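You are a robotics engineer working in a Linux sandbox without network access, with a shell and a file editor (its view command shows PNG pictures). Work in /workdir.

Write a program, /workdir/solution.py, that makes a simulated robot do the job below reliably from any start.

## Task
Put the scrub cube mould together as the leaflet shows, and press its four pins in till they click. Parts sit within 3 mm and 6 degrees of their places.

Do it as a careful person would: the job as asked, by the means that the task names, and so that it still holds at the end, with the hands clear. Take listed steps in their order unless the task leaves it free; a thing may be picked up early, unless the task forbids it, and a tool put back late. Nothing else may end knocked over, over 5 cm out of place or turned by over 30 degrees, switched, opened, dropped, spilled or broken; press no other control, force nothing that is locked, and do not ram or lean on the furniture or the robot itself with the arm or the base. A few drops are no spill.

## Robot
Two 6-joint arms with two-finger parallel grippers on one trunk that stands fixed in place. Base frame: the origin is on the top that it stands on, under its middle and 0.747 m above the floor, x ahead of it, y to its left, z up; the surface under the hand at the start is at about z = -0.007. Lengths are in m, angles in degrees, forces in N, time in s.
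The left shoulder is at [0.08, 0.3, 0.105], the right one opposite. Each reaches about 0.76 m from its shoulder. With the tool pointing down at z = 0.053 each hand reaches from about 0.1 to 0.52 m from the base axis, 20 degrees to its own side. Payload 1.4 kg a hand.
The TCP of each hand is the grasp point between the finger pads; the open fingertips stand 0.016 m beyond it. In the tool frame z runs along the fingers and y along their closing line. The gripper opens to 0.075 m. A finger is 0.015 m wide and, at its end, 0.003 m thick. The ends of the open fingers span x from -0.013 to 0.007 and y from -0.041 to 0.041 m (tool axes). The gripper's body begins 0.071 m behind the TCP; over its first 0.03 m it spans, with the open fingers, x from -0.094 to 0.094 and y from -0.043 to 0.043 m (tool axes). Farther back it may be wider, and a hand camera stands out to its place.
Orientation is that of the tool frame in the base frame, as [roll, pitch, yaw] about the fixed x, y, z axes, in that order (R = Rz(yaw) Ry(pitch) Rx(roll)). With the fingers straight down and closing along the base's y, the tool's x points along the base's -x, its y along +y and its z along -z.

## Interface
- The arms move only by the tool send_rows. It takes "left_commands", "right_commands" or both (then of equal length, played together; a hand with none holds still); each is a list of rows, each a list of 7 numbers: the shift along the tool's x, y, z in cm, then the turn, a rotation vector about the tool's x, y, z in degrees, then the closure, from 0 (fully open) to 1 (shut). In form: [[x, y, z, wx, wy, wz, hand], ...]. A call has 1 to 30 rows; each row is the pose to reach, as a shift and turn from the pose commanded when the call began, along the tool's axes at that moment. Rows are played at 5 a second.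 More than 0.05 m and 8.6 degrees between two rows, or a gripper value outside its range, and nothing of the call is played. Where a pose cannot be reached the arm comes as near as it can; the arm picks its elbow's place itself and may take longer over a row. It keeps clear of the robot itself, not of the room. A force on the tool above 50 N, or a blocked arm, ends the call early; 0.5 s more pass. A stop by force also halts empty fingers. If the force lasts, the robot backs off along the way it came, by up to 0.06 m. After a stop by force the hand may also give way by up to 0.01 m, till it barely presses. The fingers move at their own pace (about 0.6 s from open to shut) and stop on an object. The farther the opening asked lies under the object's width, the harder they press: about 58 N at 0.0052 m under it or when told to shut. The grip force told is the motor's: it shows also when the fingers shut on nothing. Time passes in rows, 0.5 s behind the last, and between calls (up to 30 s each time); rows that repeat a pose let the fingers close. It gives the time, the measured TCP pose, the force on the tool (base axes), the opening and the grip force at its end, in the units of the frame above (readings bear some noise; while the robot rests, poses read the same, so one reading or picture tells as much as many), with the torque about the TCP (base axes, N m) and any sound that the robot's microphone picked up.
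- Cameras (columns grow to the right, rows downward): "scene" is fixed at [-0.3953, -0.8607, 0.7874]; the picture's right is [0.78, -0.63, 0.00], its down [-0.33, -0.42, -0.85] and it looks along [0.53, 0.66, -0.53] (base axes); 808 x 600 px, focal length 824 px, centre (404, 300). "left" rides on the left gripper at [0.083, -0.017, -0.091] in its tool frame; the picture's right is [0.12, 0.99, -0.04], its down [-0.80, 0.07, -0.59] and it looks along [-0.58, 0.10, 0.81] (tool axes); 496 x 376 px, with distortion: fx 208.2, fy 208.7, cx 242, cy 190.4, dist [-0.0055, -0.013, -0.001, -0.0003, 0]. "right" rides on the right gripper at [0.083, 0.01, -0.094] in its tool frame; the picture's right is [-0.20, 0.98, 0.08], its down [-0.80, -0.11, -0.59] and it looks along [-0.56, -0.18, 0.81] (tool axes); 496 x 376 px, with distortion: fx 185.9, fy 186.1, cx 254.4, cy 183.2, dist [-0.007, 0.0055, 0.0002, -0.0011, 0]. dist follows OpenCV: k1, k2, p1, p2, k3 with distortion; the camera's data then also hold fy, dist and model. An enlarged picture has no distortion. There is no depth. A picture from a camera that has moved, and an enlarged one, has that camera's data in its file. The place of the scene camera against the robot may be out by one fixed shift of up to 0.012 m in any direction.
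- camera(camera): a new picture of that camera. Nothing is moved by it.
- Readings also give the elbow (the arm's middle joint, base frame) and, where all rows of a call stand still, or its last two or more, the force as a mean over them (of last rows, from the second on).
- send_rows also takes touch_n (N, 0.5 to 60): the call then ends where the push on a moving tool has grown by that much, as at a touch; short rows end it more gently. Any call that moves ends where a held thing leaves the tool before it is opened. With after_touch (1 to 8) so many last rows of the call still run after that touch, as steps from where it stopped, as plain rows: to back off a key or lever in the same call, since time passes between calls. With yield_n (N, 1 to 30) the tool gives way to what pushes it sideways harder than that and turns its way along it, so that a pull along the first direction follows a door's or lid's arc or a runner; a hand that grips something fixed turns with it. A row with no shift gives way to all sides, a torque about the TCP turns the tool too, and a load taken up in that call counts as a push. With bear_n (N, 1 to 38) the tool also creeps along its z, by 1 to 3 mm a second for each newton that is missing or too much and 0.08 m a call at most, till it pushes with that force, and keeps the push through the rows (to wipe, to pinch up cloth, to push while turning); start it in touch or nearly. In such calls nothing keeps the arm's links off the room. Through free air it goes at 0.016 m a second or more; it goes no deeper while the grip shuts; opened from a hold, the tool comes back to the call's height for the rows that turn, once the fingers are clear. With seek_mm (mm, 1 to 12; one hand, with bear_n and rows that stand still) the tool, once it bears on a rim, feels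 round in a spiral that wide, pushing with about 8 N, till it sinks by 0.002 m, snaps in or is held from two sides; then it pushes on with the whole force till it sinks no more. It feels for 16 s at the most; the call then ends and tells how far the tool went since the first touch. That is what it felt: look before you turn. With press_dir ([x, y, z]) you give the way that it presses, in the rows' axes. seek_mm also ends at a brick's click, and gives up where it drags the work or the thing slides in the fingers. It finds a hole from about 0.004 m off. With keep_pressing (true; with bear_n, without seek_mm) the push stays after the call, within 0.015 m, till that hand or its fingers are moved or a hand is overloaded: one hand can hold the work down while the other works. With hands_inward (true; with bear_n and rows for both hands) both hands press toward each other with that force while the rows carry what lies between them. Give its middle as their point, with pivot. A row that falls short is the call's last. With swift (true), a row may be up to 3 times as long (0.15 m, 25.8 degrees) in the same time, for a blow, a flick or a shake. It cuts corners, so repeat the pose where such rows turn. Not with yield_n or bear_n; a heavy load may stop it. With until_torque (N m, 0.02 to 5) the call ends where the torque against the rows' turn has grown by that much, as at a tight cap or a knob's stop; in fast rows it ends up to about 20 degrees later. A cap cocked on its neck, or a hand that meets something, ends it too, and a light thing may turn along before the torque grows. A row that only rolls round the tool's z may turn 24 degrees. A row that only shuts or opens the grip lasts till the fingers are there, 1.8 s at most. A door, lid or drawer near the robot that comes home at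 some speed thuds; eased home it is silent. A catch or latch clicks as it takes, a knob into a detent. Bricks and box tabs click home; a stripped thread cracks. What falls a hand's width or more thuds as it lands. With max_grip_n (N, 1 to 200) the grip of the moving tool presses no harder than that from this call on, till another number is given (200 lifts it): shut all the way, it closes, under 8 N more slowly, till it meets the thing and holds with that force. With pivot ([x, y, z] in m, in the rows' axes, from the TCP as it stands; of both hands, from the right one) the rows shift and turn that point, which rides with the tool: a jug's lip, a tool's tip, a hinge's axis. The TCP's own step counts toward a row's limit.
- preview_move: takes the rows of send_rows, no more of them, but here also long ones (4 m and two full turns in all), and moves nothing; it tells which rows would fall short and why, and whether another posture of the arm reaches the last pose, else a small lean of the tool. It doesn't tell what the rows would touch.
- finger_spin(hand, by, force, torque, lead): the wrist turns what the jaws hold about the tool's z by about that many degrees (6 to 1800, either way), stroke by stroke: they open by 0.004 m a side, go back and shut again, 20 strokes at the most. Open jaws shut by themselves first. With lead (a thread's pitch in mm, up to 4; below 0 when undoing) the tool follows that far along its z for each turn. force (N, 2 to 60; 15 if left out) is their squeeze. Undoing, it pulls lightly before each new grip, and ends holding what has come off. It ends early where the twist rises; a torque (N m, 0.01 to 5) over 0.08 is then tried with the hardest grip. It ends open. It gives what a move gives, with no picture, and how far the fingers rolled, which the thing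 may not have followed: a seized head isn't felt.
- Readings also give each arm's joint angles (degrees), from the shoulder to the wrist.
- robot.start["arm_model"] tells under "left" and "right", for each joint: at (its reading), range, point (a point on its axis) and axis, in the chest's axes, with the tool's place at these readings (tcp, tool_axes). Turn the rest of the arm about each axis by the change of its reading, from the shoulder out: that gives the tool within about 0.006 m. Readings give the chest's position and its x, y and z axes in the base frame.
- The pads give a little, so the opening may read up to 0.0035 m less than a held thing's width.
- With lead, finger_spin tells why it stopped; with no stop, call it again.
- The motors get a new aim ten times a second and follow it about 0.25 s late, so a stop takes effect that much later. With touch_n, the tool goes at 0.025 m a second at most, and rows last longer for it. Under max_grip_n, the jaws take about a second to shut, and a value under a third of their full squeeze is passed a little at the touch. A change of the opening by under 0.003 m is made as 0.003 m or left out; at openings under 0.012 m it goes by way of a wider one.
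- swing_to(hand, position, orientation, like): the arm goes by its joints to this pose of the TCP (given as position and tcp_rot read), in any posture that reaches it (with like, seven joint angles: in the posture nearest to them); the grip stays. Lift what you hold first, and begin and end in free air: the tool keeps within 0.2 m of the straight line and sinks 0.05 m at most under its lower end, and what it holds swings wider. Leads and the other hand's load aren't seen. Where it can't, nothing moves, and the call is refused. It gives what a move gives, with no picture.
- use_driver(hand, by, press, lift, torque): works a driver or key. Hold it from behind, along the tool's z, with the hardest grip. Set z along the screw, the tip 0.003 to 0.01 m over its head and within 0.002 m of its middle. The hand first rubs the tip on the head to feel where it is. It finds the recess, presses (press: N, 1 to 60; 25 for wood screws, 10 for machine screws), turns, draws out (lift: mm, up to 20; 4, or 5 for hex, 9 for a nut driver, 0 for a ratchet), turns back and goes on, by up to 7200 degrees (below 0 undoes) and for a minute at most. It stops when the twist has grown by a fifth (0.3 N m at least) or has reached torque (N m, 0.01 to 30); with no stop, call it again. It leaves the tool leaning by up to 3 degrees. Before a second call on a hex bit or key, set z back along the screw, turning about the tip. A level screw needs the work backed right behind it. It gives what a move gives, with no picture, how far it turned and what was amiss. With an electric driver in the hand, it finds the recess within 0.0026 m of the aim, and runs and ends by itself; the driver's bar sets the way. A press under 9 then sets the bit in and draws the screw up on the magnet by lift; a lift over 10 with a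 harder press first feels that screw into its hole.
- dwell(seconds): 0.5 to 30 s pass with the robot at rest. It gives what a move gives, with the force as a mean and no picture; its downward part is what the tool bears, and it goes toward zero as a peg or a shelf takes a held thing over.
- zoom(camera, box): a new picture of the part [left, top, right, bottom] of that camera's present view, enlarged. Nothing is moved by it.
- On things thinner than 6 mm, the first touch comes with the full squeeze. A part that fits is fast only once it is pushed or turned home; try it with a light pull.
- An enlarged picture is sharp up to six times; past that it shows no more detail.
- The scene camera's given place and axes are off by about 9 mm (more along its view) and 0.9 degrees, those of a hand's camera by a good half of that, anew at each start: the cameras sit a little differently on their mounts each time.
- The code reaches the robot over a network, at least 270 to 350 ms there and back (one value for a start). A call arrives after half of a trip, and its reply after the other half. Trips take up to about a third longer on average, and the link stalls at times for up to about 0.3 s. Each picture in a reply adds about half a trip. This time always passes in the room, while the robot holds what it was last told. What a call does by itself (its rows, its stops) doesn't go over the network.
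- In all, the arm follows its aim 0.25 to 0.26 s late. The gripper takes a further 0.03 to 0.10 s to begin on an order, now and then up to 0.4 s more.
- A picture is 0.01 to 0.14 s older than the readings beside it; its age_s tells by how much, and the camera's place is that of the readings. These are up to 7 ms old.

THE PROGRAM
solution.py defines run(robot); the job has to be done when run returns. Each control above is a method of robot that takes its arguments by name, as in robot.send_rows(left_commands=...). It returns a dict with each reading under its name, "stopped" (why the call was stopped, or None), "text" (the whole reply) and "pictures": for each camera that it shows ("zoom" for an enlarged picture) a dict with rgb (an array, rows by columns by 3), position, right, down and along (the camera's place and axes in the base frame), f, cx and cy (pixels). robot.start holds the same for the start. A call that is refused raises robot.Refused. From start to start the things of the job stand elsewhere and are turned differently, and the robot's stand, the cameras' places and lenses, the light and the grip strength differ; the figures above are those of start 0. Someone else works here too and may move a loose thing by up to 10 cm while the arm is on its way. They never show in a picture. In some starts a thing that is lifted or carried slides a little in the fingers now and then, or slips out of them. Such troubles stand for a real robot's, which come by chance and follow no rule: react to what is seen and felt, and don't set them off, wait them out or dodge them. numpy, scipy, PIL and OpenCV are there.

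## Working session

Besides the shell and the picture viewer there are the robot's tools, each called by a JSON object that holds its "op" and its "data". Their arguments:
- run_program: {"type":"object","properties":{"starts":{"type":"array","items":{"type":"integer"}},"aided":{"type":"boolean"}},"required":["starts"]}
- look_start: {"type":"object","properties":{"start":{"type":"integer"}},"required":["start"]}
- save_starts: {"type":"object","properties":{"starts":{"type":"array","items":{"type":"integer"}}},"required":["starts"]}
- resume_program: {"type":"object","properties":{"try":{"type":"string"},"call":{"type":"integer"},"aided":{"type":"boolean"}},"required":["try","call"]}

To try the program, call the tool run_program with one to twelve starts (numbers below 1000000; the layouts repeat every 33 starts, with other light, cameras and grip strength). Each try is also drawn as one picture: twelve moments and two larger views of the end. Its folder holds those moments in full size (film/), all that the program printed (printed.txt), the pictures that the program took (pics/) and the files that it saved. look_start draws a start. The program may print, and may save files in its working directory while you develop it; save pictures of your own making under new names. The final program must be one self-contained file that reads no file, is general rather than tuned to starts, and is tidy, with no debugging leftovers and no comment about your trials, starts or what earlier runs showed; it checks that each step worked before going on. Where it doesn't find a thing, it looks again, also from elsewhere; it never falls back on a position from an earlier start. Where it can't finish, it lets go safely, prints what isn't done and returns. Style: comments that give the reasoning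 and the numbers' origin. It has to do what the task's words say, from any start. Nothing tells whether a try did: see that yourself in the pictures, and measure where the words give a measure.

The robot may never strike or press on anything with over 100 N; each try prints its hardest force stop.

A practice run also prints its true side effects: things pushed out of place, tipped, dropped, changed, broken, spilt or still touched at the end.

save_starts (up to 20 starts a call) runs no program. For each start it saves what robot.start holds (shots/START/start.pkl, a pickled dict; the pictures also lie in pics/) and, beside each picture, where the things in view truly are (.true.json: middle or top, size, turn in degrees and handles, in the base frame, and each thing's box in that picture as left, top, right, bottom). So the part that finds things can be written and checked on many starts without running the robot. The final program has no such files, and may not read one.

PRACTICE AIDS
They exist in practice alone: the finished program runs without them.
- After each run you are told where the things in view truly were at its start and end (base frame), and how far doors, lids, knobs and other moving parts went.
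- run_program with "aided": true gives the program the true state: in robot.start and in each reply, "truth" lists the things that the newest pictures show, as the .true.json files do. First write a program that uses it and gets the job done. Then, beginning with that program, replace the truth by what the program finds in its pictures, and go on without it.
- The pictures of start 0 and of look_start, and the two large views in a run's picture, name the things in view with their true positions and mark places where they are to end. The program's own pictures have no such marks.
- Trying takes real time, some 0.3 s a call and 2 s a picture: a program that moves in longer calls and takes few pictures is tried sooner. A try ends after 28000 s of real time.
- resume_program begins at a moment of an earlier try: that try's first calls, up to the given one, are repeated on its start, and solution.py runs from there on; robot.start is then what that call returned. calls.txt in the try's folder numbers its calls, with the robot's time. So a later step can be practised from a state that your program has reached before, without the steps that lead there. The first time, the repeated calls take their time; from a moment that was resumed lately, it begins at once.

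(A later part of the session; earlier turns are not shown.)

```bash
cd /workdir && cat src/j_job.py src/z_log.py
```

```text
# ---------------------------------------------------------------- the job

PATIENCE = 30  # steps spent on one part; one that fails counts for three


class Job(Hands):
    def seats(self, name):
        """Where the leaflet has the parts of this kind, in the base's frame."""
        if name == "pin":
            return shift(*(grid((-1, 1), (-1, 1)).T * HOLE * self.unit).T, (EAR[2] + HEAD_HALF + PIN_PROUD) * self.unit)
        if PLATES[name][4]:
            return [shift(0, y * self.unit, -GROOVE_DEPTH * self.unit) for y, width in GROOVES if 0 < width - PLATES[name][2] < 2]
        return [shift(x=x * self.unit) @ turn(Z, 90 * DEG) for x, width in UP_NOTCHES if 0 < width - PLATES[name][2] < 2]

    def open_seats(self, name):
        taken = [part.pose for part in self.built if part.shape.name == name]
        return [seat for seat in self.seats(name) if all(norm(seat[:2, 3] - pose[:2, 3]) > 0.01 for pose in taken)]

    def goals(self, name):
        return self.base @ np.array(self.open_seats(name))

    def next_kind(self):
        return next((name for name in [*PLATES, "pin"] if self.open_seats(name)), None)

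    def moves(self, parts, goals, grips):
        """For each goal that can be served, the best way to bring one of the parts there with one of these grips."""
        shape, best = parts[0].shape, {}
        for arm in (arm for arm in self.arms if arm.held is None):
            picks = [easiest(arm, shape, [part.pose], grips.poses @ grips.offset, grips.opening,
                             self.boxes(arm, part) + hulls_of(self.other_hand(arm)[:1])) for part in parts]
            takes, starts = (np.array(values) for values in zip(*picks))
            takes += grips.merits
            usable = np.flatnonzero(takes.max(0) > -np.inf)
            for i, goal in enumerate(goals if len(usable) else ()):
                boxes = self.boxes(arm, parts[0] if len(parts) == 1 else None)
                puts, ends = easiest(arm, shape, [goal], grips.poses[usable], grips.width + GAPE, boxes)
                merits = takes[:, usable] + puts
                p, k = np.unravel_index(merits.argmax(), merits.shape)
                if merits.max() > (best[i].merit if i in best else -np.inf):
                    spin = inv(parts[p].pose) @ starts[p, usable[k]]
                    best[i] = Move(merits.max(), arm, parts[p], spin @ grips.poses[usable[k]], grips, ends[k] @ inv(spin))
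        return best

    def lies(self, without=None):
        """For each tray and heading, a free place for a pin to lie on or beside it, and the merit of setting it in from there."""
        shape, seats, boxes = self.shapes["pin"], self.goals("pin"), self.boxes(self.arms[0], without)
        lies = []
        for side, tray in self.trays.items():
            # Between the plates' holders, or on the table beyond the tray's outer end.
            x, y, yaw = grid((-178 * side, -81, 0, 81), np.add(TRAY_SLOTS[side][-4:-1], 22), np.arange(0, 360, 15) * DEG)
            on_tray = np.abs(x) < TRAY[0]
            lies.append(tray.pose @ shift(*self.unit * np.array([x, y, TRAY[2] * on_tray + HEAD_RADIUS])) @ turn(Z, yaw))
        lies = lies @ turn(Y, 90 * DEG) @ shift(z=-(PIN_TIP + HEAD_HALF) / 2 * self.unit)
        grips, merits = slanting_grips(shape), np.full(lies.shape[:2], 3.0 * LAST_RESORT)
        for arm in self.arms:
            puts = grips.merits + easiest(arm, shape, seats, grips.poses, grips.opening, self.boxes(arm, without))[0]
            tools = lies[:, :, None, None] @ turn(Z, np.array([[0], [math.pi]])) @ grips.poses[np.isfinite(puts)]
            takes = ease(arm, tools, grips.opening, self.boxes(arm, without))
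            merits = np.maximum(merits, (takes + puts[np.isfinite(puts)]).max((2, 3), initial=-np.inf))
        axes = apply(lies, np.outer(np.linspace(PIN_TIP, HEAD_HALF, 6), (0, 0, self.unit)))
        for pose, low, high in boxes:
            if apply(pose, high)[Z] > self.table + 0.008:
                local = apply(inv(pose), axes)
                merits[norm(local - np.clip(local, low, high)).min(-1) < 0.012] = -np.inf
        merits += 2 * (on_tray - 1)  # its rim keeps a pin from rolling away
        best = merits.reshape(len(lies), -1, 24).argmax(1) * 24 + np.arange(24)
        return np.concatenate([row[k] for row, k in zip(lies, best)]), np.take_along_axis(merits, best, 1).ravel()

    def layings(self, pin, kinds):
        """The ways to lay a pin down where it is better off, with these kinds of grips."""
        lies, merits = self.lies(pin)
        lies, merits = (values[merits > merits.max() + LAST_RESORT] for values in (lies, merits))
        return [move._replace(merit=move.merit + merits[i] + DETOUR) for grips in kinds for i, move in self.moves([pin], lies, grips).items()]

    def edge_moves(self, part, seats):
        """Yield ever better ways for one arm to take a plate by its edges, so that the other can set it in."""
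        shape, best = part.shape, -np.inf
        grips, setting = edge_grips(shape), setting_grips(shape)
        for arm, other in itertools.permutations(self.arms):
            takes, starts = easiest(arm, shape, [part.pose], grips.poses, grips.opening, self.boxes(arm, part))
            puts = [setting.merits + easiest(other, shape, [seat], setting.poses, setting.opening, self.boxes(other, part))[0] for seat in seats]
            for take, start, grip in zip(takes + grips.merits, starts, grips.poses):
                merits = take + np.where(take > best and clear_of(other, shape, grip).any(0), puts, -np.inf).max(1)
                if merits.max() > best:
                    best = merits.max()
                    yield Move(best, arm, part, inv(part.pose) @ start @ grip, grips, seats[merits.argmax()])

    def shoves(self, part):
        """Yield the ways to push a fallen part along itself with the shut fingertips, to where it is easier to grip."""
        shape, pin = part.shape, part.shape.name == "pin"
        ends = apply(part.pose, np.outer((PIN_TIP, HEAD_HALF), (0, 0, self.unit)) if pin else feet(shape) + (0, 0, shape.height / 2))
        heading, lean, roll = grid(range(0, 360, 15), range(-60, 61, 15), (-15, 0, 15)) * DEG

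        def freedom(pose):
            return max(max(easiest(arm, shape, [pose], grips.poses, grips.opening, self.boxes(arm, part))[0] + grips.merits)
                       for arm in self.arms for grips in (carrying_grips(shape)[:3] if pin else [edge_grips(shape)]))

        before = freedom(part.pose)
        for (tail, nose), swerve, distance in itertools.product((ends, ends[::-1]), (0, -10, 10), (30, 60, 90, 120)):
            way = apply(turn(Z, swerve * DEG), unit((nose - tail) * (1, 1, 0)))
            steps = frame(origin=np.outer(np.arange(0, distance + 1, 5) * MM, way))
            # What is lower than a sixth of the part's thickness, it rides over. The table ends 0.31 m from the tray's middle.
            rooms = np.min(rooms_round(apply(steps, [nose]), shape.thickness / 3, self.boxes(self.arms[0], part)), 0)
            inward = min(norm(apply(steps[-1], nose) - pose[:3, 3]) for pose in (self.trays[LEFT].pose, self.base)) < 0.25
            if rooms.min() < min(rooms[0], 0) - MM or pin and not inward or gap(self.tray_homes[LEFT], self.trays[LEFT].pose)[:3] @ way > 0.02:
                continue
            goal = steps[-1] @ part.pose
            after, start = freedom(goal), np.maximum(tail - 0.014 * way, (-1, -1, part.pose[Z, 3] if pin else -1))
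            tools = shift(*start) @ pointing_down(heading, lean, roll) @ shift(z=-FINGERTIP)
            for arm in self.arms if after > before + 10 else ():
                merits = ease(arm, steps[::3, None] @ tools, 0, self.boxes(arm, part)).min(0) - np.abs(lean) / (20 * DEG)
                merit = LAST_RESORT + merits.max() + after - distance / 30 - abs(swerve) / 5
                if merit > -np.inf:
                    yield Move(merit, arm, part, inv(part.pose) @ tools[merits.argmax()], None, goal)

    def best_move(self, parts):
        """How best to pick up one of these like parts, to set it in or, failing that, to grip it anew; None if it can't be."""
        shape, pin = parts[0].shape, parts[0].shape.name == "pin"
        seats = self.goals(shape.name)
        moves = list(self.moves(parts, seats, setting_grips(shape)).values())

        def at_a_slant(seat):
            grips = slanting_grips(shape)
            return max(np.sort(easiest(arm, shape, [seat], grips.poses, grips.opening, self.boxes(arm))[0])[-5] for arm in self.arms)

        if good := [move for move in moves if move.merit > good_enough(shape, move.grip)]:
            # The seat that is hardest to serve gets the first choice of the parts. Most pins will have to come at a slant.
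            return min(good, key=lambda move: move.merit + (at_a_slant(move.goal) if pin else 0))
        for part in parts:
            if pin:
                moves += self.layings(part, carrying_grips(shape))
            elif not self.handing:
                moves += self.edge_moves(part, seats)
        return max(moves, key=lambda move: move.merit, default=None)

    def take_one(self, *choices):
        """Pick up a part, from the first of these lists that has one that can be taken well; if none can, free one."""
        moves = []
        for parts in filter(None, choices):
            if all(move.merit <= LAST_RESORT for move in moves) and (move := self.best_move(parts)):
                moves.append(move)
        if all(move.merit <= LAST_RESORT for move in moves) and not self.handing and not self.unchecked:
            moves += [move for part in choices[-1] if part.pose[Z, Z] < UPRIGHT_COSINE for move in self.shoves(part)]
        if not moves:
            raise Setback(f"no arm can take the {choices[-1][0].shape.name} from where it is")
        move = max(moves, key=lambda move: move.merit)
        (self.pick if move.kind else self.shove)(move)

    def fetch(self, name):
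        if name not in self.known or not self.loose_parts(name):
            self.take_stock(name)
        parts = self.loose_parts(name)
        if not parts:
            raise Setback(f"no {name} is to be seen")
        if move := self.precaution():
            self.pick(move)
        elif not any(self.count_in(part, 0.018) for part in parts):
            # What has fallen is in the way of the rest.
            self.take_one([part for part in parts if self.on_base(part) or name in PLATES and not self.stands(part)], parts)

    def precaution(self):
        """The move, if any, that is due before the first plate's grip jolts the tray: to lay down a pin that stands on its
        tip between the rack and the rim. It would topple off the tray, and might send others rolling off the table."""
        if len(self.built) > 1 or any(arm.failures for arm in self.arms):
            return None
        outside = [pin for pin in self.loose_parts("pin") if (inv(self.trays[LEFT].pose) @ pin.pose)[Y, 3] < (RACK[0] - RACK[2]) * self.unit]
        moves = [move for pin in outside if pin.pose[Z, Z] > 0.9 for move in self.layings(pin, [setting_grips(pin.shape)])]
        return max((move for move in moves if move.merit > LAST_RESORT), key=lambda move: move.merit, default=None)

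    def count_in(self, part, tolerance):
        """Whether this is a pin in its hole. If so it counts as set in, as it may sit so tight that it would lift the mould."""
        for seat in self.open_seats("pin") if part.shape.name == "pin" and part.pose[Z, Z] > 0.9 else ():
            miss = gap(self.base @ seat, part.pose)
            if norm(miss[:2]) < tolerance and -0.02 < miss[Z] < tolerance:
                self.forget(part)
                self.built.append(Part(part.shape, seat))
                self.unchecked = True
                return True
        return False

    def stands(self, plate):
        return plate.pose[Z, Z] > UPRIGHT_COSINE and plate.pose[Z, 3] < self.table + 0.01

    def offer(self, giver):
        """The posture in which this arm best holds its plate upright in the air, for the other to take; or None."""
        shape, taker, grips = giver.held, giver.partner, setting_grips(giver.held)
        seats = self.goals(shape.name)
        puts = grips.merits + easiest(taker, shape, seats, grips.poses, grips.opening, self.boxes(taker))[0]
        puts = np.where(clear_of(taker, shape, inv(giver.hold)), puts, -np.inf)
        leans = grips.poses[:, X, Z]
        chosen = np.isfinite(puts) & (puts >= np.where(leans[:, None] == leans, puts[:, None], -np.inf).max(-1))  # the best of each lean
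        x, y, z, yaw, tilt = grid(np.arange(0.2, 0.41, 0.05), np.arange(-0.2, 0.21, 0.05), (0.1, 0.12), range(0, 360, 15), (-25, 0, 25))
        plates = shift(x, y, self.table + z) @ turn(Z, yaw * DEG) @ turn(X, tilt * DEG)
        tools = plates @ inv(giver.hold)
        postures = giver.joints_for(tools)
        good = np.flatnonzero(np.minimum(giver.slack(postures), giver.slack(giver.joints_for(raised(tools, LIFT)))) > 4 * SLACK)
        good = good[clearances(giver, postures[good], FULL_OPENING, self.boxes(giver, high=True), load_of(giver)).min(1) > 0.01]
        takes = ease(taker, plates[good, None] @ (likenesses(shape)[:, None] @ grips.poses)[chosen], grips.opening, self.boxes(taker))
        # The more good grips the other arm has to choose from, the better.
        merits = np.log(np.exp(takes + puts[chosen]).sum(1) + 1e-99) - shunned(giver, tools[good])
        return postures[good[merits.argmax()]] if np.isfinite(takes).any() else None

    def hand_over(self, giver):
        """Pass a plate that is held by its edges to the other hand, which takes it by its faces."""
        shape, taker, posture = giver.held, giver.partner, self.offer(giver)
        if posture is None:
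            giver.failures.append(self.move.part.pose @ self.move.grip)
            self.put_back(giver)
            return
        giver.failures.append(giver.pose_at(posture))
        self.travel(giver, posture, high=True)
        check_grip(giver)
        self.handing = True
        dbg("OFFER", (giver.pose @ giver.hold)[:3, 3] / MM, round(yaw_of(giver.pose @ giver.hold) / DEG), giver.joints / DEG)
        self.take_one([self.examine_plate(taker, shape, giver.pose @ giver.hold @ inv(centred(shape).pose))])

    def deliver(self, arm):
        """Set the held part into the mould; one that can't be yet, or not as it is held, is put down."""
        pin, due = arm.held.name == "pin", arm.held.name == self.next_kind()
        self.glance_at_held(arm)
        seats = self.goals(arm.held.name)
        merit, goal = self.easiest_goal(arm, seats, -4 * (norm(seats[:, :3, 3] - self.move.goal[:3, 3]) > 0.015))
        detour, lie = -np.inf, None
        if pin and not (due and merit > good_enough(arm.held, inv(arm.hold))):
            detour, lie = self.easiest_goal(arm, *self.lies())
        dbg("DELIVER", "%.1f %.1f" % (merit, detour))
        if due and merit > max(detour + DETOUR, 1.5 * LAST_RESORT):
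            self.place(arm, inv(self.base) @ goal)
        elif detour > -np.inf:
            self.lay_down(arm, lie)
        else:
            self.put_back(arm)

    def bring_home(self, part):
        """See to it that the part set in last is all the way down."""
        pin = part.shape.name == "pin"
        if pin and not self.clicked():
            # Push fits take up to 32 N, and a quarter of the commanded force is lost to the joints' friction.
            self.press(apply(part.pose, (0, 0, HEAD_HALF * self.unit)), 44)
        seen, clicked = self.inspect(part), pin and self.clicked()
        if seen is None and not clicked:
            self.built, self.unchecked = self.built[:-1], False
            raise Setback(f"the {part.shape.name} isn't to be seen in its place")
        if pin:
            if seen is not None and seen[Z, 3] + PIN_PROUD * self.unit > (4 if clicked else 1.5) * MM:
                self.forget_clicks()
                raise Setback("the pin hasn't gone home")
            part.pose[Z, 3] -= PIN_PROUD * self.unit
        elif apply(seen, feet(part.shape))[:, Z].max() > 3 * MM:
            # The plates fit loosely, so one that stands proud rests on something: it has to come out again.
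            proud = Part(part.shape, self.base @ self.built.pop().pose @ seen)
            self.loose.append(proud)
            try:
                self.take_one([proud])
            finally:
                self.forget(proud)
                self.unchecked = all(arm.held is None for arm in self.arms)
                self.built += [part] * self.unchecked
        self.unchecked = False

    def take_stock(self, name):
        """Look for the missing parts of this kind and of the kind that shares its tray."""
        if name == "pin":
            self.survey_pins(len(self.open_seats(name)))
            self.known.add(name)
            return
        kinds = [kind for kind in PLATES if PLATES[kind][4] == PLATES[name][4]]
        self.survey({kind: len(self.open_seats(kind)) for kind in kinds})
        self.place_tray(tray_side(name))
        if LEFT not in self.trays:
            raise Setback("not all of the long plates are to be seen")
        for part in self.loose_parts(name):
            # One picture may show a fallen plate as a standing one, so where a grip has failed, two are taken.
            if any(same_place(part.pose, tool) for arm in self.arms for tool in arm.failures):
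                self.forget(part)
                with contextlib.suppress(Setback):
                    part = self.examine_plate(self.arm_for(part.pose[:3, 3]), part.shape, part.pose @ inv(centred(part.shape).pose))
                self.loose.append(part)
        for kind in kinds:
            self.survey_fallen(kind, len(self.open_seats(kind)))
        if len(self.built) == 1:
            self.survey_pins(len(self.open_seats("pin")), pictures=2)
        self.known.update(kinds)

    def recover(self):
        """After a setback: raise the hands, see what they hold, and trust no place before it has been seen again."""
        self.known = set()
        reply = self.arms[0].robot.dwell(seconds=0.5)
        for arm in self.arms:
            arm.read(reply)
            arm.set_opening(arm.opening)
            with contextlib.suppress(Setback):
                check_grip(arm)
            if arm.held is not None and self.count_in(Part(arm.held, arm.pose @ arm.hold), 0.006):
                self.let_go(arm)
            elif arm.pose[Z, 3] < self.table + TALLEST + FINGERTIP:
                self.withdraw(arm, arm.pose)
        self.part_hands()
        if self.built:
            self.find_mould()

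    def next_step(self):
        """What the leaflet has next, as a function and its arguments; None when the mould is finished."""
        if not self.built:
            return (self.set_up,)
        if self.unchecked:
            return self.bring_home, self.built[-1]
        for arm in self.arms:
            if arm.held is not None:
                by_edges = arm.held.name in PLATES and abs(arm.hold[Y, Z]) > 0.7
                return self.hand_over if by_edges else self.deliver, arm
        return self.next_kind() and (self.fetch, self.next_kind())

    def work(self):
        """Take step after step, and give up after too many without a further part going home."""
        patience, setback = PATIENCE, None
        while patience > 0:
            try:
                if setback:
                    self.recover()
                save_state(self)
                step, home = self.next_step(), len(self.built) - self.unchecked
                if step is None:
                    return
                step[0](*step[1:])
                patience, setback = patience - 1, None
                if len(self.built) - self.unchecked > home:
                    patience = PATIENCE
                    for arm in self.arms:
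                        arm.failures.clear()
            except (Setback, self.arms[0].robot.Refused) as error:
                dbg("SETBACK", error)
                patience, setback = patience - 3, error
        raise Setback(setback or "the part is handled again and again to no end")

    def leave(self):
        """Put what is still held back where such a part has been, and take the hands away."""
        with contextlib.suppress(Setback):
            self.part_hands()
        for arm in self.arms:
            if arm.held is not None:
                try:
                    self.put_back(arm)
                except Setback as setback:
                    print("The part in hand couldn't be put back:", setback)
        for arm in self.arms:
            with contextlib.suppress(Setback):
                self.park(arm)

    def missing(self):
        home = [part.shape.name for part in self.built[:len(self.built) - self.unchecked]]
        counts = {name: len(self.seats(name)) - home.count(name) for name in [*PLATES, "pin"]}
        return ", ".join(f"{count} x {name}" for name, count in counts.items() if count)


def run(robot):
    job = Job(robot)
    try:
        job.work()
        print("Done: the mould is together and its four pins are home.")
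    except (Setback, robot.Refused) as setback:
        print(f"Not done, as {setback}. Not in place: {job.missing()}.")
    job.leave()


import pickle as _pickle, time as _time
class _Logged:
    def __init__(self, robot):
        self._r = robot; self.start = robot.start; self.Refused = robot.Refused
        self.log = [('start', {}, self._strip(robot.start))]
        self.notes = []
    def _strip(self, r):
        o = dict(r)
        o['pictures'] = {k: {a: (b if a != 'rgb' else cv2.imencode('.jpg', b[:, :, ::-1], [cv2.IMWRITE_JPEG_QUALITY, 93, cv2.IMWRITE_JPEG_SAMPLING_FACTOR, cv2.IMWRITE_JPEG_SAMPLING_FACTOR_444])[1].tobytes()) for a, b in v.items()} for k, v in r.get('pictures', {}).items()}
        return o
    def __getattr__(self, name):
        f = getattr(self._r, name)
        def g(**kw):
            try:
                r = f(**kw)
            except Exception as e:
                self.log.append((name, kw, {'refused': str(e)})); raise
            self.log.append((name, kw, self._strip(r)))
            return r
        return g
_run = run
_L = None
def dbg(*a):
    print('[%d]' % (len(_L.log) - 1), *a)
def dbg_index():
    return len(_L.log) - 1
def keep(name, **kw):
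    import copy
    _L.notes.append((len(_L.log) - 1, name, copy.deepcopy(kw)))
def run(robot):
    global _L
    np.set_printoptions(precision=2, suppress=True, linewidth=200)
    L = _L = _Logged(robot); t0 = _time.time(); c0 = _time.process_time()
    try:
        _run(L)
    except BaseException:
        import traceback; print('CRASH', traceback.format_exc())
    finally:
        _pickle.dump((L.log, L.notes), open('log.pkl', 'wb'))
        print('wall %.0f cpu %.0f calls %d' % (_time.time() - t0, _time.process_time() - c0, len(L.log)))
        print(' ' * 3000)
def save_state(job):
    keep("state", job={k: ([(p.shape.name, p.pose) for p in v] if k in ("built", "loose", "taken") else {s: p.pose for s, p in v.items()} if k == "trays" else v) for k, v in job.__dict__.items() if k not in ("arms", "shapes", "move")},
         move=job.move and (job.move.part.shape.name, job.move.part.pose, job.move.goal),
         arms=[{k: (v.name if k == "held" and v else v) for k, v in a.__dict__.items() if k not in ("robot", "partner", "lens", "reply", "full_view")} for a in job.arms])
```

```bash
cd /workdir && cat src/a_kin.py src/b_shapes.py src/c_vision.py
```

```text
"""Put the scrub cube mould together and press its four pins home.

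The fits are closer than the arms' readings are true, so the hand cameras do the measuring. Edge models of the
parts are fitted to the pictures: first the base's, from several sides, which tells how each arm errs; then each
part's before it is gripped; then the held part's and the mould's in one picture, to steer the one into the other.
Lengths are in m and angles in radians unless MM or DEG stands beside them. Poses are 4 x 4 matrices.
"""
import contextlib
import copy
import itertools
import math
from typing import NamedTuple

import cv2
import numpy as np
from numpy.linalg import inv
from scipy.optimize import least_squares
from scipy.spatial.transform import Rotation

MM, DEG = 0.001, math.pi / 180
X, Y, Z = 0, 1, 2


class Setback(Exception):
    """A step has not worked; it may on another attempt."""


# ---------------------------------------------------------------- poses

def norm(v):
    return np.sqrt(np.einsum("...i,...i", v, v))


def unit(v):
    return np.asarray(v, float) / np.expand_dims(norm(v) + 1e-12, -1)


def frame(axes=np.eye(3), origin=(0, 0, 0)):
    pose = np.zeros(np.broadcast_shapes(np.shape(axes)[:-2], np.shape(origin)[:-1]) + (4, 4))
    pose[..., :3, :3], pose[..., :3, 3], pose[..., 3, 3] = axes, origin, 1
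    return pose


def shift(x=0.0, y=0.0, z=0.0):
    return frame(origin=np.stack(np.broadcast_arrays(x, y, z), -1))


def turn(axis, angle):
    pose = frame(origin=np.zeros(np.shape(angle) + (3,)))
    i, j = (axis + 1) % 3, (axis + 2) % 3
    pose[..., i, i] = pose[..., j, j] = np.cos(angle)
    pose[..., j, i], pose[..., i, j] = np.sin(angle), -np.sin(angle)
    return pose


def motion(x):
    """The pose given by a shift and a rotation vector; twist is the reverse."""
    return frame(cv2.Rodrigues(np.array(x[3:6], float))[0], x[:3])


def twist(pose):
    return np.concatenate([pose[..., :3, 3], Rotation.from_matrix(pose[..., :3, :3]).as_rotvec()], -1)


def nudged(pose, x):
    """The pose shifted along the room's axes and turned about them, round its own origin; gap is the reverse."""
    return frame(motion(x)[:3, :3] @ pose[:3, :3], pose[:3, 3] + x[:3])


def gap(pose, goal):
    return twist(frame(goal[:3, :3] @ pose[:3, :3].T, goal[:3, 3] - pose[:3, 3]))


def straight(pose, goal, length, angle):
    """Poses on the straight way to the goal, no farther apart than this."""
    way = gap(pose, goal)
    count = math.ceil(max(norm(way[:3]) / length, norm(way[3:]) / angle) + 1e-6)
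    return np.array([nudged(pose, way * k / count) for k in range(1, count + 1)])


def apply(pose, points):
    moved = np.asarray(points, float) @ np.swapaxes(pose[..., :3, :3], -1, -2)
    return moved + (pose[:3, 3] if pose.ndim == 2 else pose[..., None, :3, 3])


def grid(*values):
    """Every combination of the values, one array for each argument."""
    return np.array(list(itertools.product(*values)), float).T


def yaw_of(pose):
    return math.atan2(pose[Y, X], pose[X, X])


# ---------------------------------------------------------------- the kit

# Sizes in mm of a kit of scale 1, measured on enlarged pictures; a kit's own scale is found at run time.
# Base: origin in the middle of its top, x along the grooves. Plate: origin in the middle of its foot, x along it.
BASE_HALF = (108.4, 105.4)
BASE_HEIGHT = 18.0
GROOVE_DEPTH = 10.0
CHAMFER = 1.1
GROOVES = [(-63.3, 10.7), (-20.1, 4.7), (20.1, 4.7), (63.3, 10.7)]  # middle, width
GROOVE_HALF_LENGTH = 99.0
HOLE = (83.4, 88.4)
HOLE_RADIUS = 4.4
NOTCH_DEPTH = 18.3
LEAD_IN = (1.6, 4.0)
UP_NOTCHES = [(-83.4, 11.4), (-40.2, 5.4), (0.0, 5.4), (40.2, 5.4), (83.4, 11.4)]
DOWN_NOTCHES = [(-63.3, 11.2), (-20.1, 5.2), (20.1, 5.2), (63.3, 11.2)]
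EAR = (101.4, 10.0, 10.0)  # outer end, half width, height
# Pin: origin in the middle of its head, z toward the head's top. Profiles are given as (radius, z).
HEAD_RADIUS, HEAD_HALF, SHAFT_RADIUS, PIN_TIP = 9.03, 15.6, 4.0, -35.6
PIN_HEAD = [(7.7, -HEAD_HALF), (HEAD_RADIUS, -13.8), (HEAD_RADIUS, 12.4), (7.1, HEAD_HALF)]
PIN_SHAFT = [(2.5, PIN_TIP), (SHAFT_RADIUS, -32.6), (SHAFT_RADIUS, -HEAD_HALF)]
PIN_PROUD = 10.0  # how far above its place a pin rests before it is pressed
TRAY = (116.5, 118.5, 5.0, 10.0)  # half length, half width, heights of the floor and the rim
LEFT, RIGHT = 1, -1  # the long plates and the pins come on the left tray, the cross parts on the right one
TRAY_SLOTS = {LEFT: (-40.0, 3.0, 46.0, 89.0), RIGHT: (-90.0, -47.0, -4.0, 40.0, 88.5)}
RACK = (-88.0, 96.0, 11.0, 29.0)  # middle, half length, half width, top
# In the leaflet's order: colour, half length, thickness, height, whether the notches open upward, whether it has ears.
PLATES = {"side wall": ("purple", 98.4, 10.0, 46.2, True, False), "long divider": ("green", 98.4, 4.0, 46.2, True, False),
          "end wall": ("blue", 75.3, 10.0, 36.2, False, True), "cross divider": ("yellow", 75.3, 4.0, 36.2, False, False)}


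class Shape:
    """Points along a part's edges, each with the two faces that meet there; boxes that fill it; hulls that hold it."""

    def __init__(self, name, colour, scale):
        self.name, self.colour, self.unit = name, colour, scale * MM
        self.rows, self.boxes, self.hulls = [], [], []

    def edge(self, a, b, n1, n2, convex=True, spacing=2.5):
        a, b, n1, n2 = (np.array(v, float) for v in (a, b, n1, n2))
        n1, n2, along = unit(n1), unit(n2), unit(b - a)
        sign = -1.0 if convex else 1.0
        into1, into2 = sign * unit(n2 - n1 * (n1 @ n2)), sign * unit(n1 - n2 * (n1 @ n2))
        count = max(1, round(norm(b - a) / spacing))
        for k in range(count):
            self.rows.append([(a + (b - a) * (k + 0.5) / count) * self.unit, along, n1, n2, into1, into2])

    def prism(self, outline, half):
        """A plate with this anticlockwise x-z outline, from y = -half to half."""
        outline = np.array(outline, float)
        steps = np.roll(outline, -1, 0) - outline
        normals = [(dz, 0, -dx) for dx, dz in steps]
        for i, (x, z) in enumerate(outline):
            x2, z2 = outline[i] + steps[i]
            for side in (-1, 1):
                self.edge((x, side * half, z), (x2, side * half, z2), normals[i], (0, side, 0))
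            convex = steps[i - 1][0] * steps[i][1] > steps[i - 1][1] * steps[i][0]
            self.edge((x, 0.7 - half, z), (x, half - 0.7, z), normals[i - 1], normals[i], convex, 1.0)

    def mouth(self, corners, top, spacing=2.5):
        """A chamfered opening in a top face; corners run anticlockwise round its bore."""
        for a, b in zip(corners, np.roll(corners, -1, 0)):
            inward = unit([a[1] - b[1], b[0] - a[0], 0])
            slope = inward + (0, 0, 1)
            self.edge((*a, top - CHAMFER), (*b, top - CHAMFER), slope, inward, True, spacing)
            self.edge((*a, top) - CHAMFER * inward, (*b, top) - CHAMFER * inward, (0, 0, 1), slope, True, spacing)

    def hole(self, x, y, top):
        turn = np.linspace(0, 2 * np.pi, 20, endpoint=False)
        self.mouth(np.c_[x + HOLE_RADIUS * np.cos(turn), y + HOLE_RADIUS * np.sin(turn)], top)

    def finish(self):
        self.points, self.along, self.n1, self.n2, self.into1, self.into2 = np.reshape(self.rows, (-1, 6, 3)).swapaxes(0, 1)
        self.boxes, self.hulls = (np.reshape(boxes, (-1, 2, 3)) * self.unit for boxes in (self.boxes, self.hulls))
        return self


def base_shape(scale):
    shape = Shape("base", "white", scale)
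    a, b = BASE_HALF
    for side in (-1, 1):
        shape.edge((-a, side * b, 0), (a, side * b, 0), (0, 0, 1), (0, side, 0))
        shape.edge((side * a, -b, 0), (side * a, b, 0), (0, 0, 1), (side, 0, 0))
        for other in (-1, 1):
            shape.hole(side * HOLE[0], other * HOLE[1], 0)
    for y, width in GROOVES:
        shape.mouth(np.array([(-1, -1), (1, -1), (1, 1), (-1, 1)]) * (GROOVE_HALF_LENGTH, width / 2) + (0, y), 0, 3.5)
    shape.boxes.append([(-a, -b, -BASE_HEIGHT), (a, b, -CHAMFER)])
    shape.hulls.append([(-a, -b, -BASE_HEIGHT), (a, b, 0)])
    return shape.finish()


def plate_shape(name, scale):
    colour, half_length, thickness, height, notches_up, ears = PLATES[name]
    shape = Shape(name, colour, scale)
    half = thickness / 2
    outline, left = [(-half_length, 0)], -half_length
    boxes = [(-half_length, half_length, NOTCH_DEPTH, height)]
    for x, width in UP_NOTCHES if notches_up else DOWN_NOTCHES:
        a, b = x - width / 2, x + width / 2
        outline += [(a - LEAD_IN[0], 0), (a, LEAD_IN[1]), (a, NOTCH_DEPTH), (b, NOTCH_DEPTH), (b, LEAD_IN[1]), (b + LEAD_IN[0], 0)]
        boxes += [(left, a, LEAD_IN[1], NOTCH_DEPTH + 1), (left + LEAD_IN[0], a - LEAD_IN[0], 0, NOTCH_DEPTH)]
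        left = b
    boxes += [(left, half_length, LEAD_IN[1], NOTCH_DEPTH + 1), (left + LEAD_IN[0], half_length, 0, NOTCH_DEPTH)]
    outline += [(half_length, 0), (half_length, height), (-half_length, height)]
    if notches_up:
        outline = [(x, height - z) for x, z in outline[::-1]]
        boxes = [(a, b, height - top, height - foot) for a, b, foot, top in boxes]
    shape.prism(outline, half)
    shape.boxes = [[(a, -half, foot), (b, half, top)] for a, b, foot, top in boxes]
    shape.hulls.append([(-half_length, -half, 0), (half_length, half, height)])
    if ears:
        for a, b in ((-EAR[0], -half_length), (half_length, EAR[0])):
            shape.prism([(a, 0), (b, 0), (b, EAR[2]), (a, EAR[2])], EAR[1])
            shape.hole(math.copysign(HOLE[1], a), 0, EAR[2])
            shape.boxes.append([(a, -EAR[1], 0), (b, EAR[1], EAR[2] - CHAMFER)])
            shape.hulls.append([(a, -EAR[1], 0), (b, EAR[1], EAR[2])])
    shape.half_length, shape.thickness, shape.height = np.array([half_length, thickness, height]) * shape.unit
    return shape.finish()


def pin_shape(scale):
    shape = Shape("pin", "red", scale)
    for profile in (PIN_HEAD, PIN_SHAFT):
        rim = [(r, 0, z) for r, z in profile]
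        normals = [(0, 0, -1), *[(dz, 0, -dr) for dr, dz in np.diff(profile, axis=0)], (0, 0, 1)]
        for angle in np.arange(0, 360, 10) * DEG:
            here, following = (apply(turn(Z, angle + step * DEG), rim) for step in (0, 10))
            before, after = (apply(turn(Z, angle + step * DEG), normals) for step in (-5, 5))
            for i in range(len(rim) - (profile is PIN_SHAFT)):
                shape.edge(here[i], following[i], after[i], after[i + 1], spacing=0.7)
            for i in range(1, len(rim)):
                shape.edge(here[i - 1], here[i], before[i], after[i], spacing=0.7)
    shape.boxes += [[(-x, -y, -14), (x, y, 12.4)] for x, y in ((6.2, 6.2), (8, 3.5), (3.5, 8))]
    shape.hulls += [[(-r, -r, foot), (r, r, HEAD_HALF)] for r, foot in ((8.5, -HEAD_HALF), (SHAFT_RADIUS, PIN_TIP))]
    shape.thickness = 2 * HEAD_RADIUS * shape.unit
    return shape.finish()


def tray_shape(scale, side):
    """A tray with its rim, the plates' holders and, on the left, the pins' rack; x runs along the plates."""
    shape = Shape("tray", "grey", scale)
    a, b, floor, rim = TRAY
    for sign, (z, up) in itertools.product((-1, 1), ((0, -1), (rim, 1))):
        shape.edge((10 - a, sign * b, z), (a - 10, sign * b, z), (0, 0, up), (0, sign, 0))
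        shape.edge((sign * a, 10 - b, z), (sign * a, b - 10, z), (0, 0, up), (sign, 0, 0))
    if side == LEFT:
        shape.boxes.append([(-RACK[1], RACK[0] - RACK[2], 0), (RACK[1], RACK[0] + RACK[2], RACK[3])])
    shape.hulls = [*shape.boxes, [(-a, -b, 0), (a, b, floor)], [(-a, -b, 0), (a, 4 - b, rim)], [(-a, b - 4, 0), (a, b, rim)],
                   [(-a, -b, 0), (4 - a, b, rim)], [(a - 4, -b, 0), (a, b, rim)]]
    shape.hulls += [[(x - 7, y - 8, 0), (x + 7, y + 8, 18)] for x in (-42, 42) for y in TRAY_SLOTS[side]]
    return shape.finish()


def fingertips_shape(width):
    """The ends of the two fingers as their own camera sees them, in the tool's frame."""
    shape = Shape("fingertips", "black", 1.0)
    for side in (-1, 1):
        y = side * width / 2 / MM
        shape.edge((7, y + side * 3.2, 14.5), (7, y + side * 6.8, -6), (1, 0, 0), (0, side, 0.15), spacing=1.5)
        shape.edge((7, y + side, 16), (7, y + side * 2, 16), (1, 0, 0), (0, 0, 1), spacing=0.2)
        shape.edge((5, y, 15.5), (-3, y, 15.5), (0, -side, 0), (0, 0, 1), spacing=1.0)
        shape.edge((-6.3, y, 13), (-21.7, y, -6), (0, -side, 0), (-1, 0, 1), spacing=1.7)
    return shape.finish()


def hand_shape():
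    """Boxes round a hand and its wrist, in the tool's frame, with 10 mm to spare for the arms' disagreement."""
    shape = Shape("hand", None, 1.0)
    shape.boxes = shape.hulls = [[(-35, -40, -12), (17, 40, 26)], [(-65, -48, -35), (17, 48, -12)],
                                 [(-102, -60, -130), (21, 60, -35)], [(-10, -55, -300), (116, 55, -60)]]
    return shape.finish()


class Part(NamedTuple):
    shape: Shape
    pose: np.ndarray


def hulls_of(parts):
    return [(part.pose, low, high) for part in parts for low, high in part.shape.hulls]


# ---------------------------------------------------------------- pictures

def colour_strength(rgb, colour):
    """Grows with the light on a face of this colour, and is nil on other colours."""
    r, g, b = rgb[..., 0], rgb[..., 1], rgb[..., 2]
    if colour == "any":
        strength = 20 * np.sqrt(rgb + 10)
    elif colour == "white":
        strength = (r + g + b) / 3 - 0.7 * (rgb.max(-1) - rgb.min(-1))
    elif colour == "black":
        strength = 255 - rgb.max(-1)
    elif colour == "grey":
        strength = 150 * np.minimum((b + 10) / (r + 10), 1.1)  # tells grey from wood in light and shade alike
    elif colour == "purple":
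        strength = np.minimum(b - g, 4 * (r - g))
    elif colour == "green":
        strength = g - np.maximum(r, b)
    elif colour == "blue":
        strength = np.minimum(b - r, 4 * np.minimum(g - r, b - g))
    elif colour == "yellow":
        strength = np.minimum(g, 3 * r - 2 * g) - b
    else:
        strength = r - 1.3 * np.maximum(g, b)
    return np.maximum(strength, 0)


class Picture:
    def __init__(self, data, gains=(1, 1, 1)):
        self.rgb = data["rgb"].astype(np.float32) * np.float32(gains)
        self.size = np.array(self.rgb.shape[1::-1])
        self.f, self.centre = data["f"], np.array([data["cx"], data["cy"]]) - 0.5
        axes = np.c_[data["right"], data["down"], data["along"]]
        self.pose = frame(Rotation.from_matrix(axes).as_matrix(), data["position"])
        self.hidden = np.zeros(self.rgb.shape[:2], np.uint8)
        self.maps = {}
        self.index = dbg_index()

    def strength(self, colour, blur=0.6):
        if (colour, blur) not in self.maps:
            self.maps[colour, blur] = colour_strength(cv2.GaussianBlur(self.rgb, (0, 0), blur), colour)
        return self.maps[colour, blur]

    def pixels(self, in_camera):
        return in_camera[..., :2] / np.maximum(in_camera[..., 2:], 0.005) * self.f + self.centre

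    def project(self, points):
        return self.pixels(apply(inv(self.pose), points))

    def ray(self, uv):
        return unit(self.pose[:3, :3] @ np.r_[(np.asarray(uv) - self.centre) / self.f, 1.0])

    def hide(self, in_camera, margin):
        """Mark what a convex piece of the gripper covers; the fingertips are about 0.13 m from the camera."""
        hull = cv2.convexHull(np.int32(self.pixels(in_camera).round()))
        cv2.fillConvexPoly(self.hidden, hull, 1)
        cv2.polylines(self.hidden, [hull], True, 1, round(2 * margin / 0.13 * self.f) + 1)

    def shows(self, uv, margin=3):
        inside = np.all((uv > margin) & (uv < self.size - 1 - margin), -1)
        at = np.clip(uv, 0, self.size - 1).round().astype(int)
        return inside & (self.hidden[at[..., 1], at[..., 0]] == 0)


def sample(image, uv):
    flat = np.float32(uv).reshape(-1, uv.shape[-2], 2)
    values = cv2.remap(image, flat, None, cv2.INTER_LINEAR, borderMode=cv2.BORDER_REPLICATE)
    return values.reshape(uv.shape[:-1] + image.shape[2:])


def blocked(eyes, points, boxes):
    """Which sight lines to the points, from one eye or from one each, pass through one of the boxes."""
    rays, eyes = points - eyes, np.reshape(eyes, (-1, 1, 3))
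    rays = np.where(np.abs(rays) < 1e-9, 1e-9, rays)[:, None]
    a, b = (boxes[:, 0] + 0.2 * MM - eyes) / rays, (boxes[:, 1] - 0.2 * MM - eyes) / rays
    enter, leave = np.minimum(a, b).max(2), np.maximum(a, b).min(2)
    return np.any((enter < leave) & (enter < 1) & (leave > 0), 1)


class Outline:
    """The edge points of a shape that a picture should show, with the way in which its colour falls off at each."""

    def __init__(self, picture, shape, pose, others=()):
        self.picture, self.colour = picture, shape.colour
        eye = apply(inv(pose), picture.pose[:3, 3])
        sight = eye - shape.points
        front1, front2 = (shape.n1 * sight).sum(1) > 0, (shape.n2 * sight).sum(1) > 0
        # Light comes from above: of two visible faces the one that looks more upward is the brighter.
        brighter = (shape.n1 - shape.n2) @ pose[Z, :3]
        convex = (shape.into1 * shape.n2).sum(1) < 0
        crease = (shape.n1 * shape.n2).sum(1) < 0.75 if shape.name == "pin" else np.abs(brighter) > 0.5
        use = np.where(front1 & front2, crease & (shape.colour != "grey"), (front1 | front2) & convex)
        points = apply(pose, shape.points)
        index = np.flatnonzero(use & picture.shows(picture.project(points)))
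        index = index[~blocked(eye, shape.points[index], shape.boxes)]
        for other, other_pose in others:
            # Other parts are taken a little thick, as an edge right beside one can't be told from that part's own.
            boxes = other.boxes + np.array([[-MM], [MM]]) * (other.name != "base")
            index = index[~blocked(apply(inv(other_pose), picture.pose[:3, 3]), apply(inv(other_pose), points[index]), boxes)]
        self.points, points = shape.points[index], points[index]
        self.uv = picture.project(points)
        into = np.where(np.where(front1 & front2, brighter > 0, front1)[:, None], shape.into1, shape.into2)
        along, into = (picture.project(points + MM * way[index] @ pose[:3, :3].T) - self.uv for way in (shape.along, into))
        normals = unit(along[:, ::-1] * (1, -1))
        self.normals = normals * np.where((normals * into).sum(1) > 0, -1, 1)[:, None]

    def match(self, reach):
        """Look up to reach pixels across each edge for the place where the colour falls off most."""
        self.found = np.zeros(len(self.uv), bool)
        self.target = np.zeros(len(self.uv))
        if len(self.uv) < 5:
            return self
        step = 0.5 if reach <= 6 else 1.0
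        offsets = np.arange(-reach - 2 * step, reach + 2.1 * step, step)
        # A pin is glossy and its shaft grey, so once its red has been found, any change of colour marks its edges.
        glossy = self.colour == "red" and reach <= 6
        image = self.picture.strength("any", 0.9) if glossy else self.picture.strength(self.colour, 0.6 if reach <= 6 else 1.2)
        profile = sample(image, self.uv[:, None] + offsets[:, None] * self.normals[:, None])
        fall = (profile[:, :-2] - profile[:, 2:]) / (2 * step)
        fall = norm(fall) - 1 if glossy else fall
        middle, offsets = fall[:, 1:-1], offsets[2:-2]
        peaks = np.where((middle >= fall[:, :-2]) & (middle >= fall[:, 2:]), middle, 0)
        best = (peaks * np.exp(-0.7 * (offsets / reach) ** 2)).argmax(1)
        rows = np.arange(len(best))
        a, b, c = fall[rows, best], peaks[rows, best], fall[rows, best + 2]
        shift = offsets[best] + step * np.clip(0.5 * (c - a) / np.maximum(2 * b - a - c, 1e-6), -0.5, 0.5)
        self.found = b > max(2.5, 0.12 * np.percentile(b, 85))
        self.target = (self.uv * self.normals).sum(1) + shift
        return self

    def misses(self, pose):
        """Pixels by which the matched edges are missed with the shape at this pose."""
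        return ((self.picture.project(apply(pose, self.points)) * self.normals).sum(1) - self.target)[self.found]


# Pixels. Neighbouring points of an edge err alike, so each counts for less than its own scatter of 0.3 would say.
EDGE_NOISE = 1.2


def fit(pictures, members, guess, doubts, reach, others=()):
    """Lay the edges of a rigid group of shapes on those in the pictures.

    members and others are lists of (shape, pose), the members' poses in the group's frame; others only hide things.
    doubts tells how far the guess may be out along and about its own axes (mm, degrees), reach how far from the
    guess edges are looked for (mm). Gives the group's pose and the share of its edges that were found there.
    """
    # A seventh unknown is the part of a pixel by which blur and shading make every outline too wide or too narrow.
    prior = np.diag(np.r_[doubts * np.repeat([MM, DEG], 3), 0.5] ** -2.0)
    pixels = reach * MM * max(picture.f / norm(picture.pose[:3, 3] - guess[:3, 3]) for picture in pictures)
    reaches = [*np.geomspace(max(pixels, 3), 2.5, 2 + round(2 * math.log(max(pixels, 3) / 2.5))), 2.5]
    x = np.zeros(7)
    for pixels in reaches:
        placed = [(shape, guess @ motion(x) @ offset) for shape, offset in members]
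        outlines = [(Outline(picture, *placed[i], [*placed[:i], *placed[i + 1:], *others]).match(pixels), members[i][1])
                    for picture in pictures for i in range(len(members))]

        def misses(x):
            pose = guess @ motion(x)
            return np.concatenate([outline.misses(pose @ offset) for outline, offset in outlines]) + x[6]

        for _ in range(3):
            missed = misses(x)
            slopes = np.stack([(misses(x + step) - missed) / 1e-6 for step in 1e-6 * np.eye(7)])
            weighted = slopes / (1 + (2.5 * missed / pixels) ** 2) ** 2 / EDGE_NOISE ** 2
            x -= np.linalg.solve(weighted @ slopes.T + prior, weighted @ missed + prior @ x)
    keep("fit", x=x, guess=guess, doubts=doubts, reach=reach, members=[(s.name, p) for s, p in members], others=[(s.name, p) for s, p in others], uv=[(o.picture.index, np.float32(o.uv), o.found) for o, _ in outlines])
    return guess @ motion(x), np.sum(1 / (1 + (misses(x) / 1.4) ** 4)) / max(20, sum(len(outline.uv) for outline, _ in outlines))


def best_of(fits):
    return max(fits, key=lambda result: result[1])


def best_fit(pictures, shape, guesses, doubts, reach, others=()):
    return best_of(fit(pictures, [Part(shape, np.eye(4))], guess, doubts, reach, others) for guess in guesses)


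def fit_near(pictures, members, guess, doubts, reach, others=()):
    """A fit that, while poor, is begun again from places all round, for as long as that makes it better."""
    best = fit(pictures, members, guess, doubts, reach, others)
    while best[1] < 0.8:
        guesses = guess @ frame(origin=reach * MM * np.r_[np.eye(3), -np.eye(3)])
        guess, share = best_of(fit(pictures, members, near, doubts, reach, others) for near in guesses)
        if share < best[1] + 0.02:
            break
        best = guess, share
    return best


SIGHT = 0.43  # farther off than this, a divider is under two pixels thick
TABLE = ((-0.1, -0.6), (0.46, 0.8))  # the part of the table that the arms reach, short of the leaflet


def on_table(points):
    return np.all((points[..., :2] > TABLE[0]) & (points[..., :2] < TABLE[1]), -1)


def sweep(picture, image, height, pitch, yaws, respond, least, count):
    """Search a level plane of the table for a pattern, at these yaws.

    respond gets the image laid on the plane, pitch apart and NaN where unseen, and scores each place. Gives the best
    places that score more than least and lie well apart, as (score, pose).
    """
    seen = np.where(picture.hidden > 0, np.nan, image).astype(np.float32)
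    table = grid(np.arange(TABLE[0][X], TABLE[1][X], 0.02), np.arange(TABLE[0][Y], TABLE[1][Y], 0.02), [height]).T
    table = table[picture.shows(picture.project(table))]
    peaks = []
    for yaw in yaws if len(table) else ():
        corners = apply(turn(Z, -yaw), table)
        plane = turn(Z, yaw) @ frame(origin=corners.min(0) - (0.02, 0.02, 0))
        to_camera = (inv(picture.pose) @ plane)[:3, [X, Y, 3]] * (pitch, pitch, 1)
        to_pixels = np.array([[picture.f, 0, picture.centre[0]], [0, picture.f, picture.centre[1]], [0, 0, 1]]) @ to_camera
        size = ((np.ptp(corners[:, :2], axis=0) + 0.04) / pitch).astype(int)
        scores = respond(cv2.warpPerspective(seen, to_pixels, size, flags=cv2.INTER_LINEAR | cv2.WARP_INVERSE_MAP,
                                             borderValue=math.nan))
        rows, columns = np.nonzero((scores == cv2.dilate(scores, np.ones((9, 25)))) & (scores > least))
        places = apply(plane, np.c_[columns, rows, 0 * rows] * pitch)
        peaks += zip(scores[rows, columns][on_table(places)], places[on_table(places)], itertools.repeat(yaw))
    best = []
    for score, place, yaw in sorted(peaks, key=lambda peak: -peak[0]):
        if len(best) < count and all(np.any(np.abs(apply(inv(pose), place)[:2]) > (0.11, 0.008)) for _, pose in best):
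            best.append((score, shift(*place) @ turn(Z, yaw)))
    return best
```

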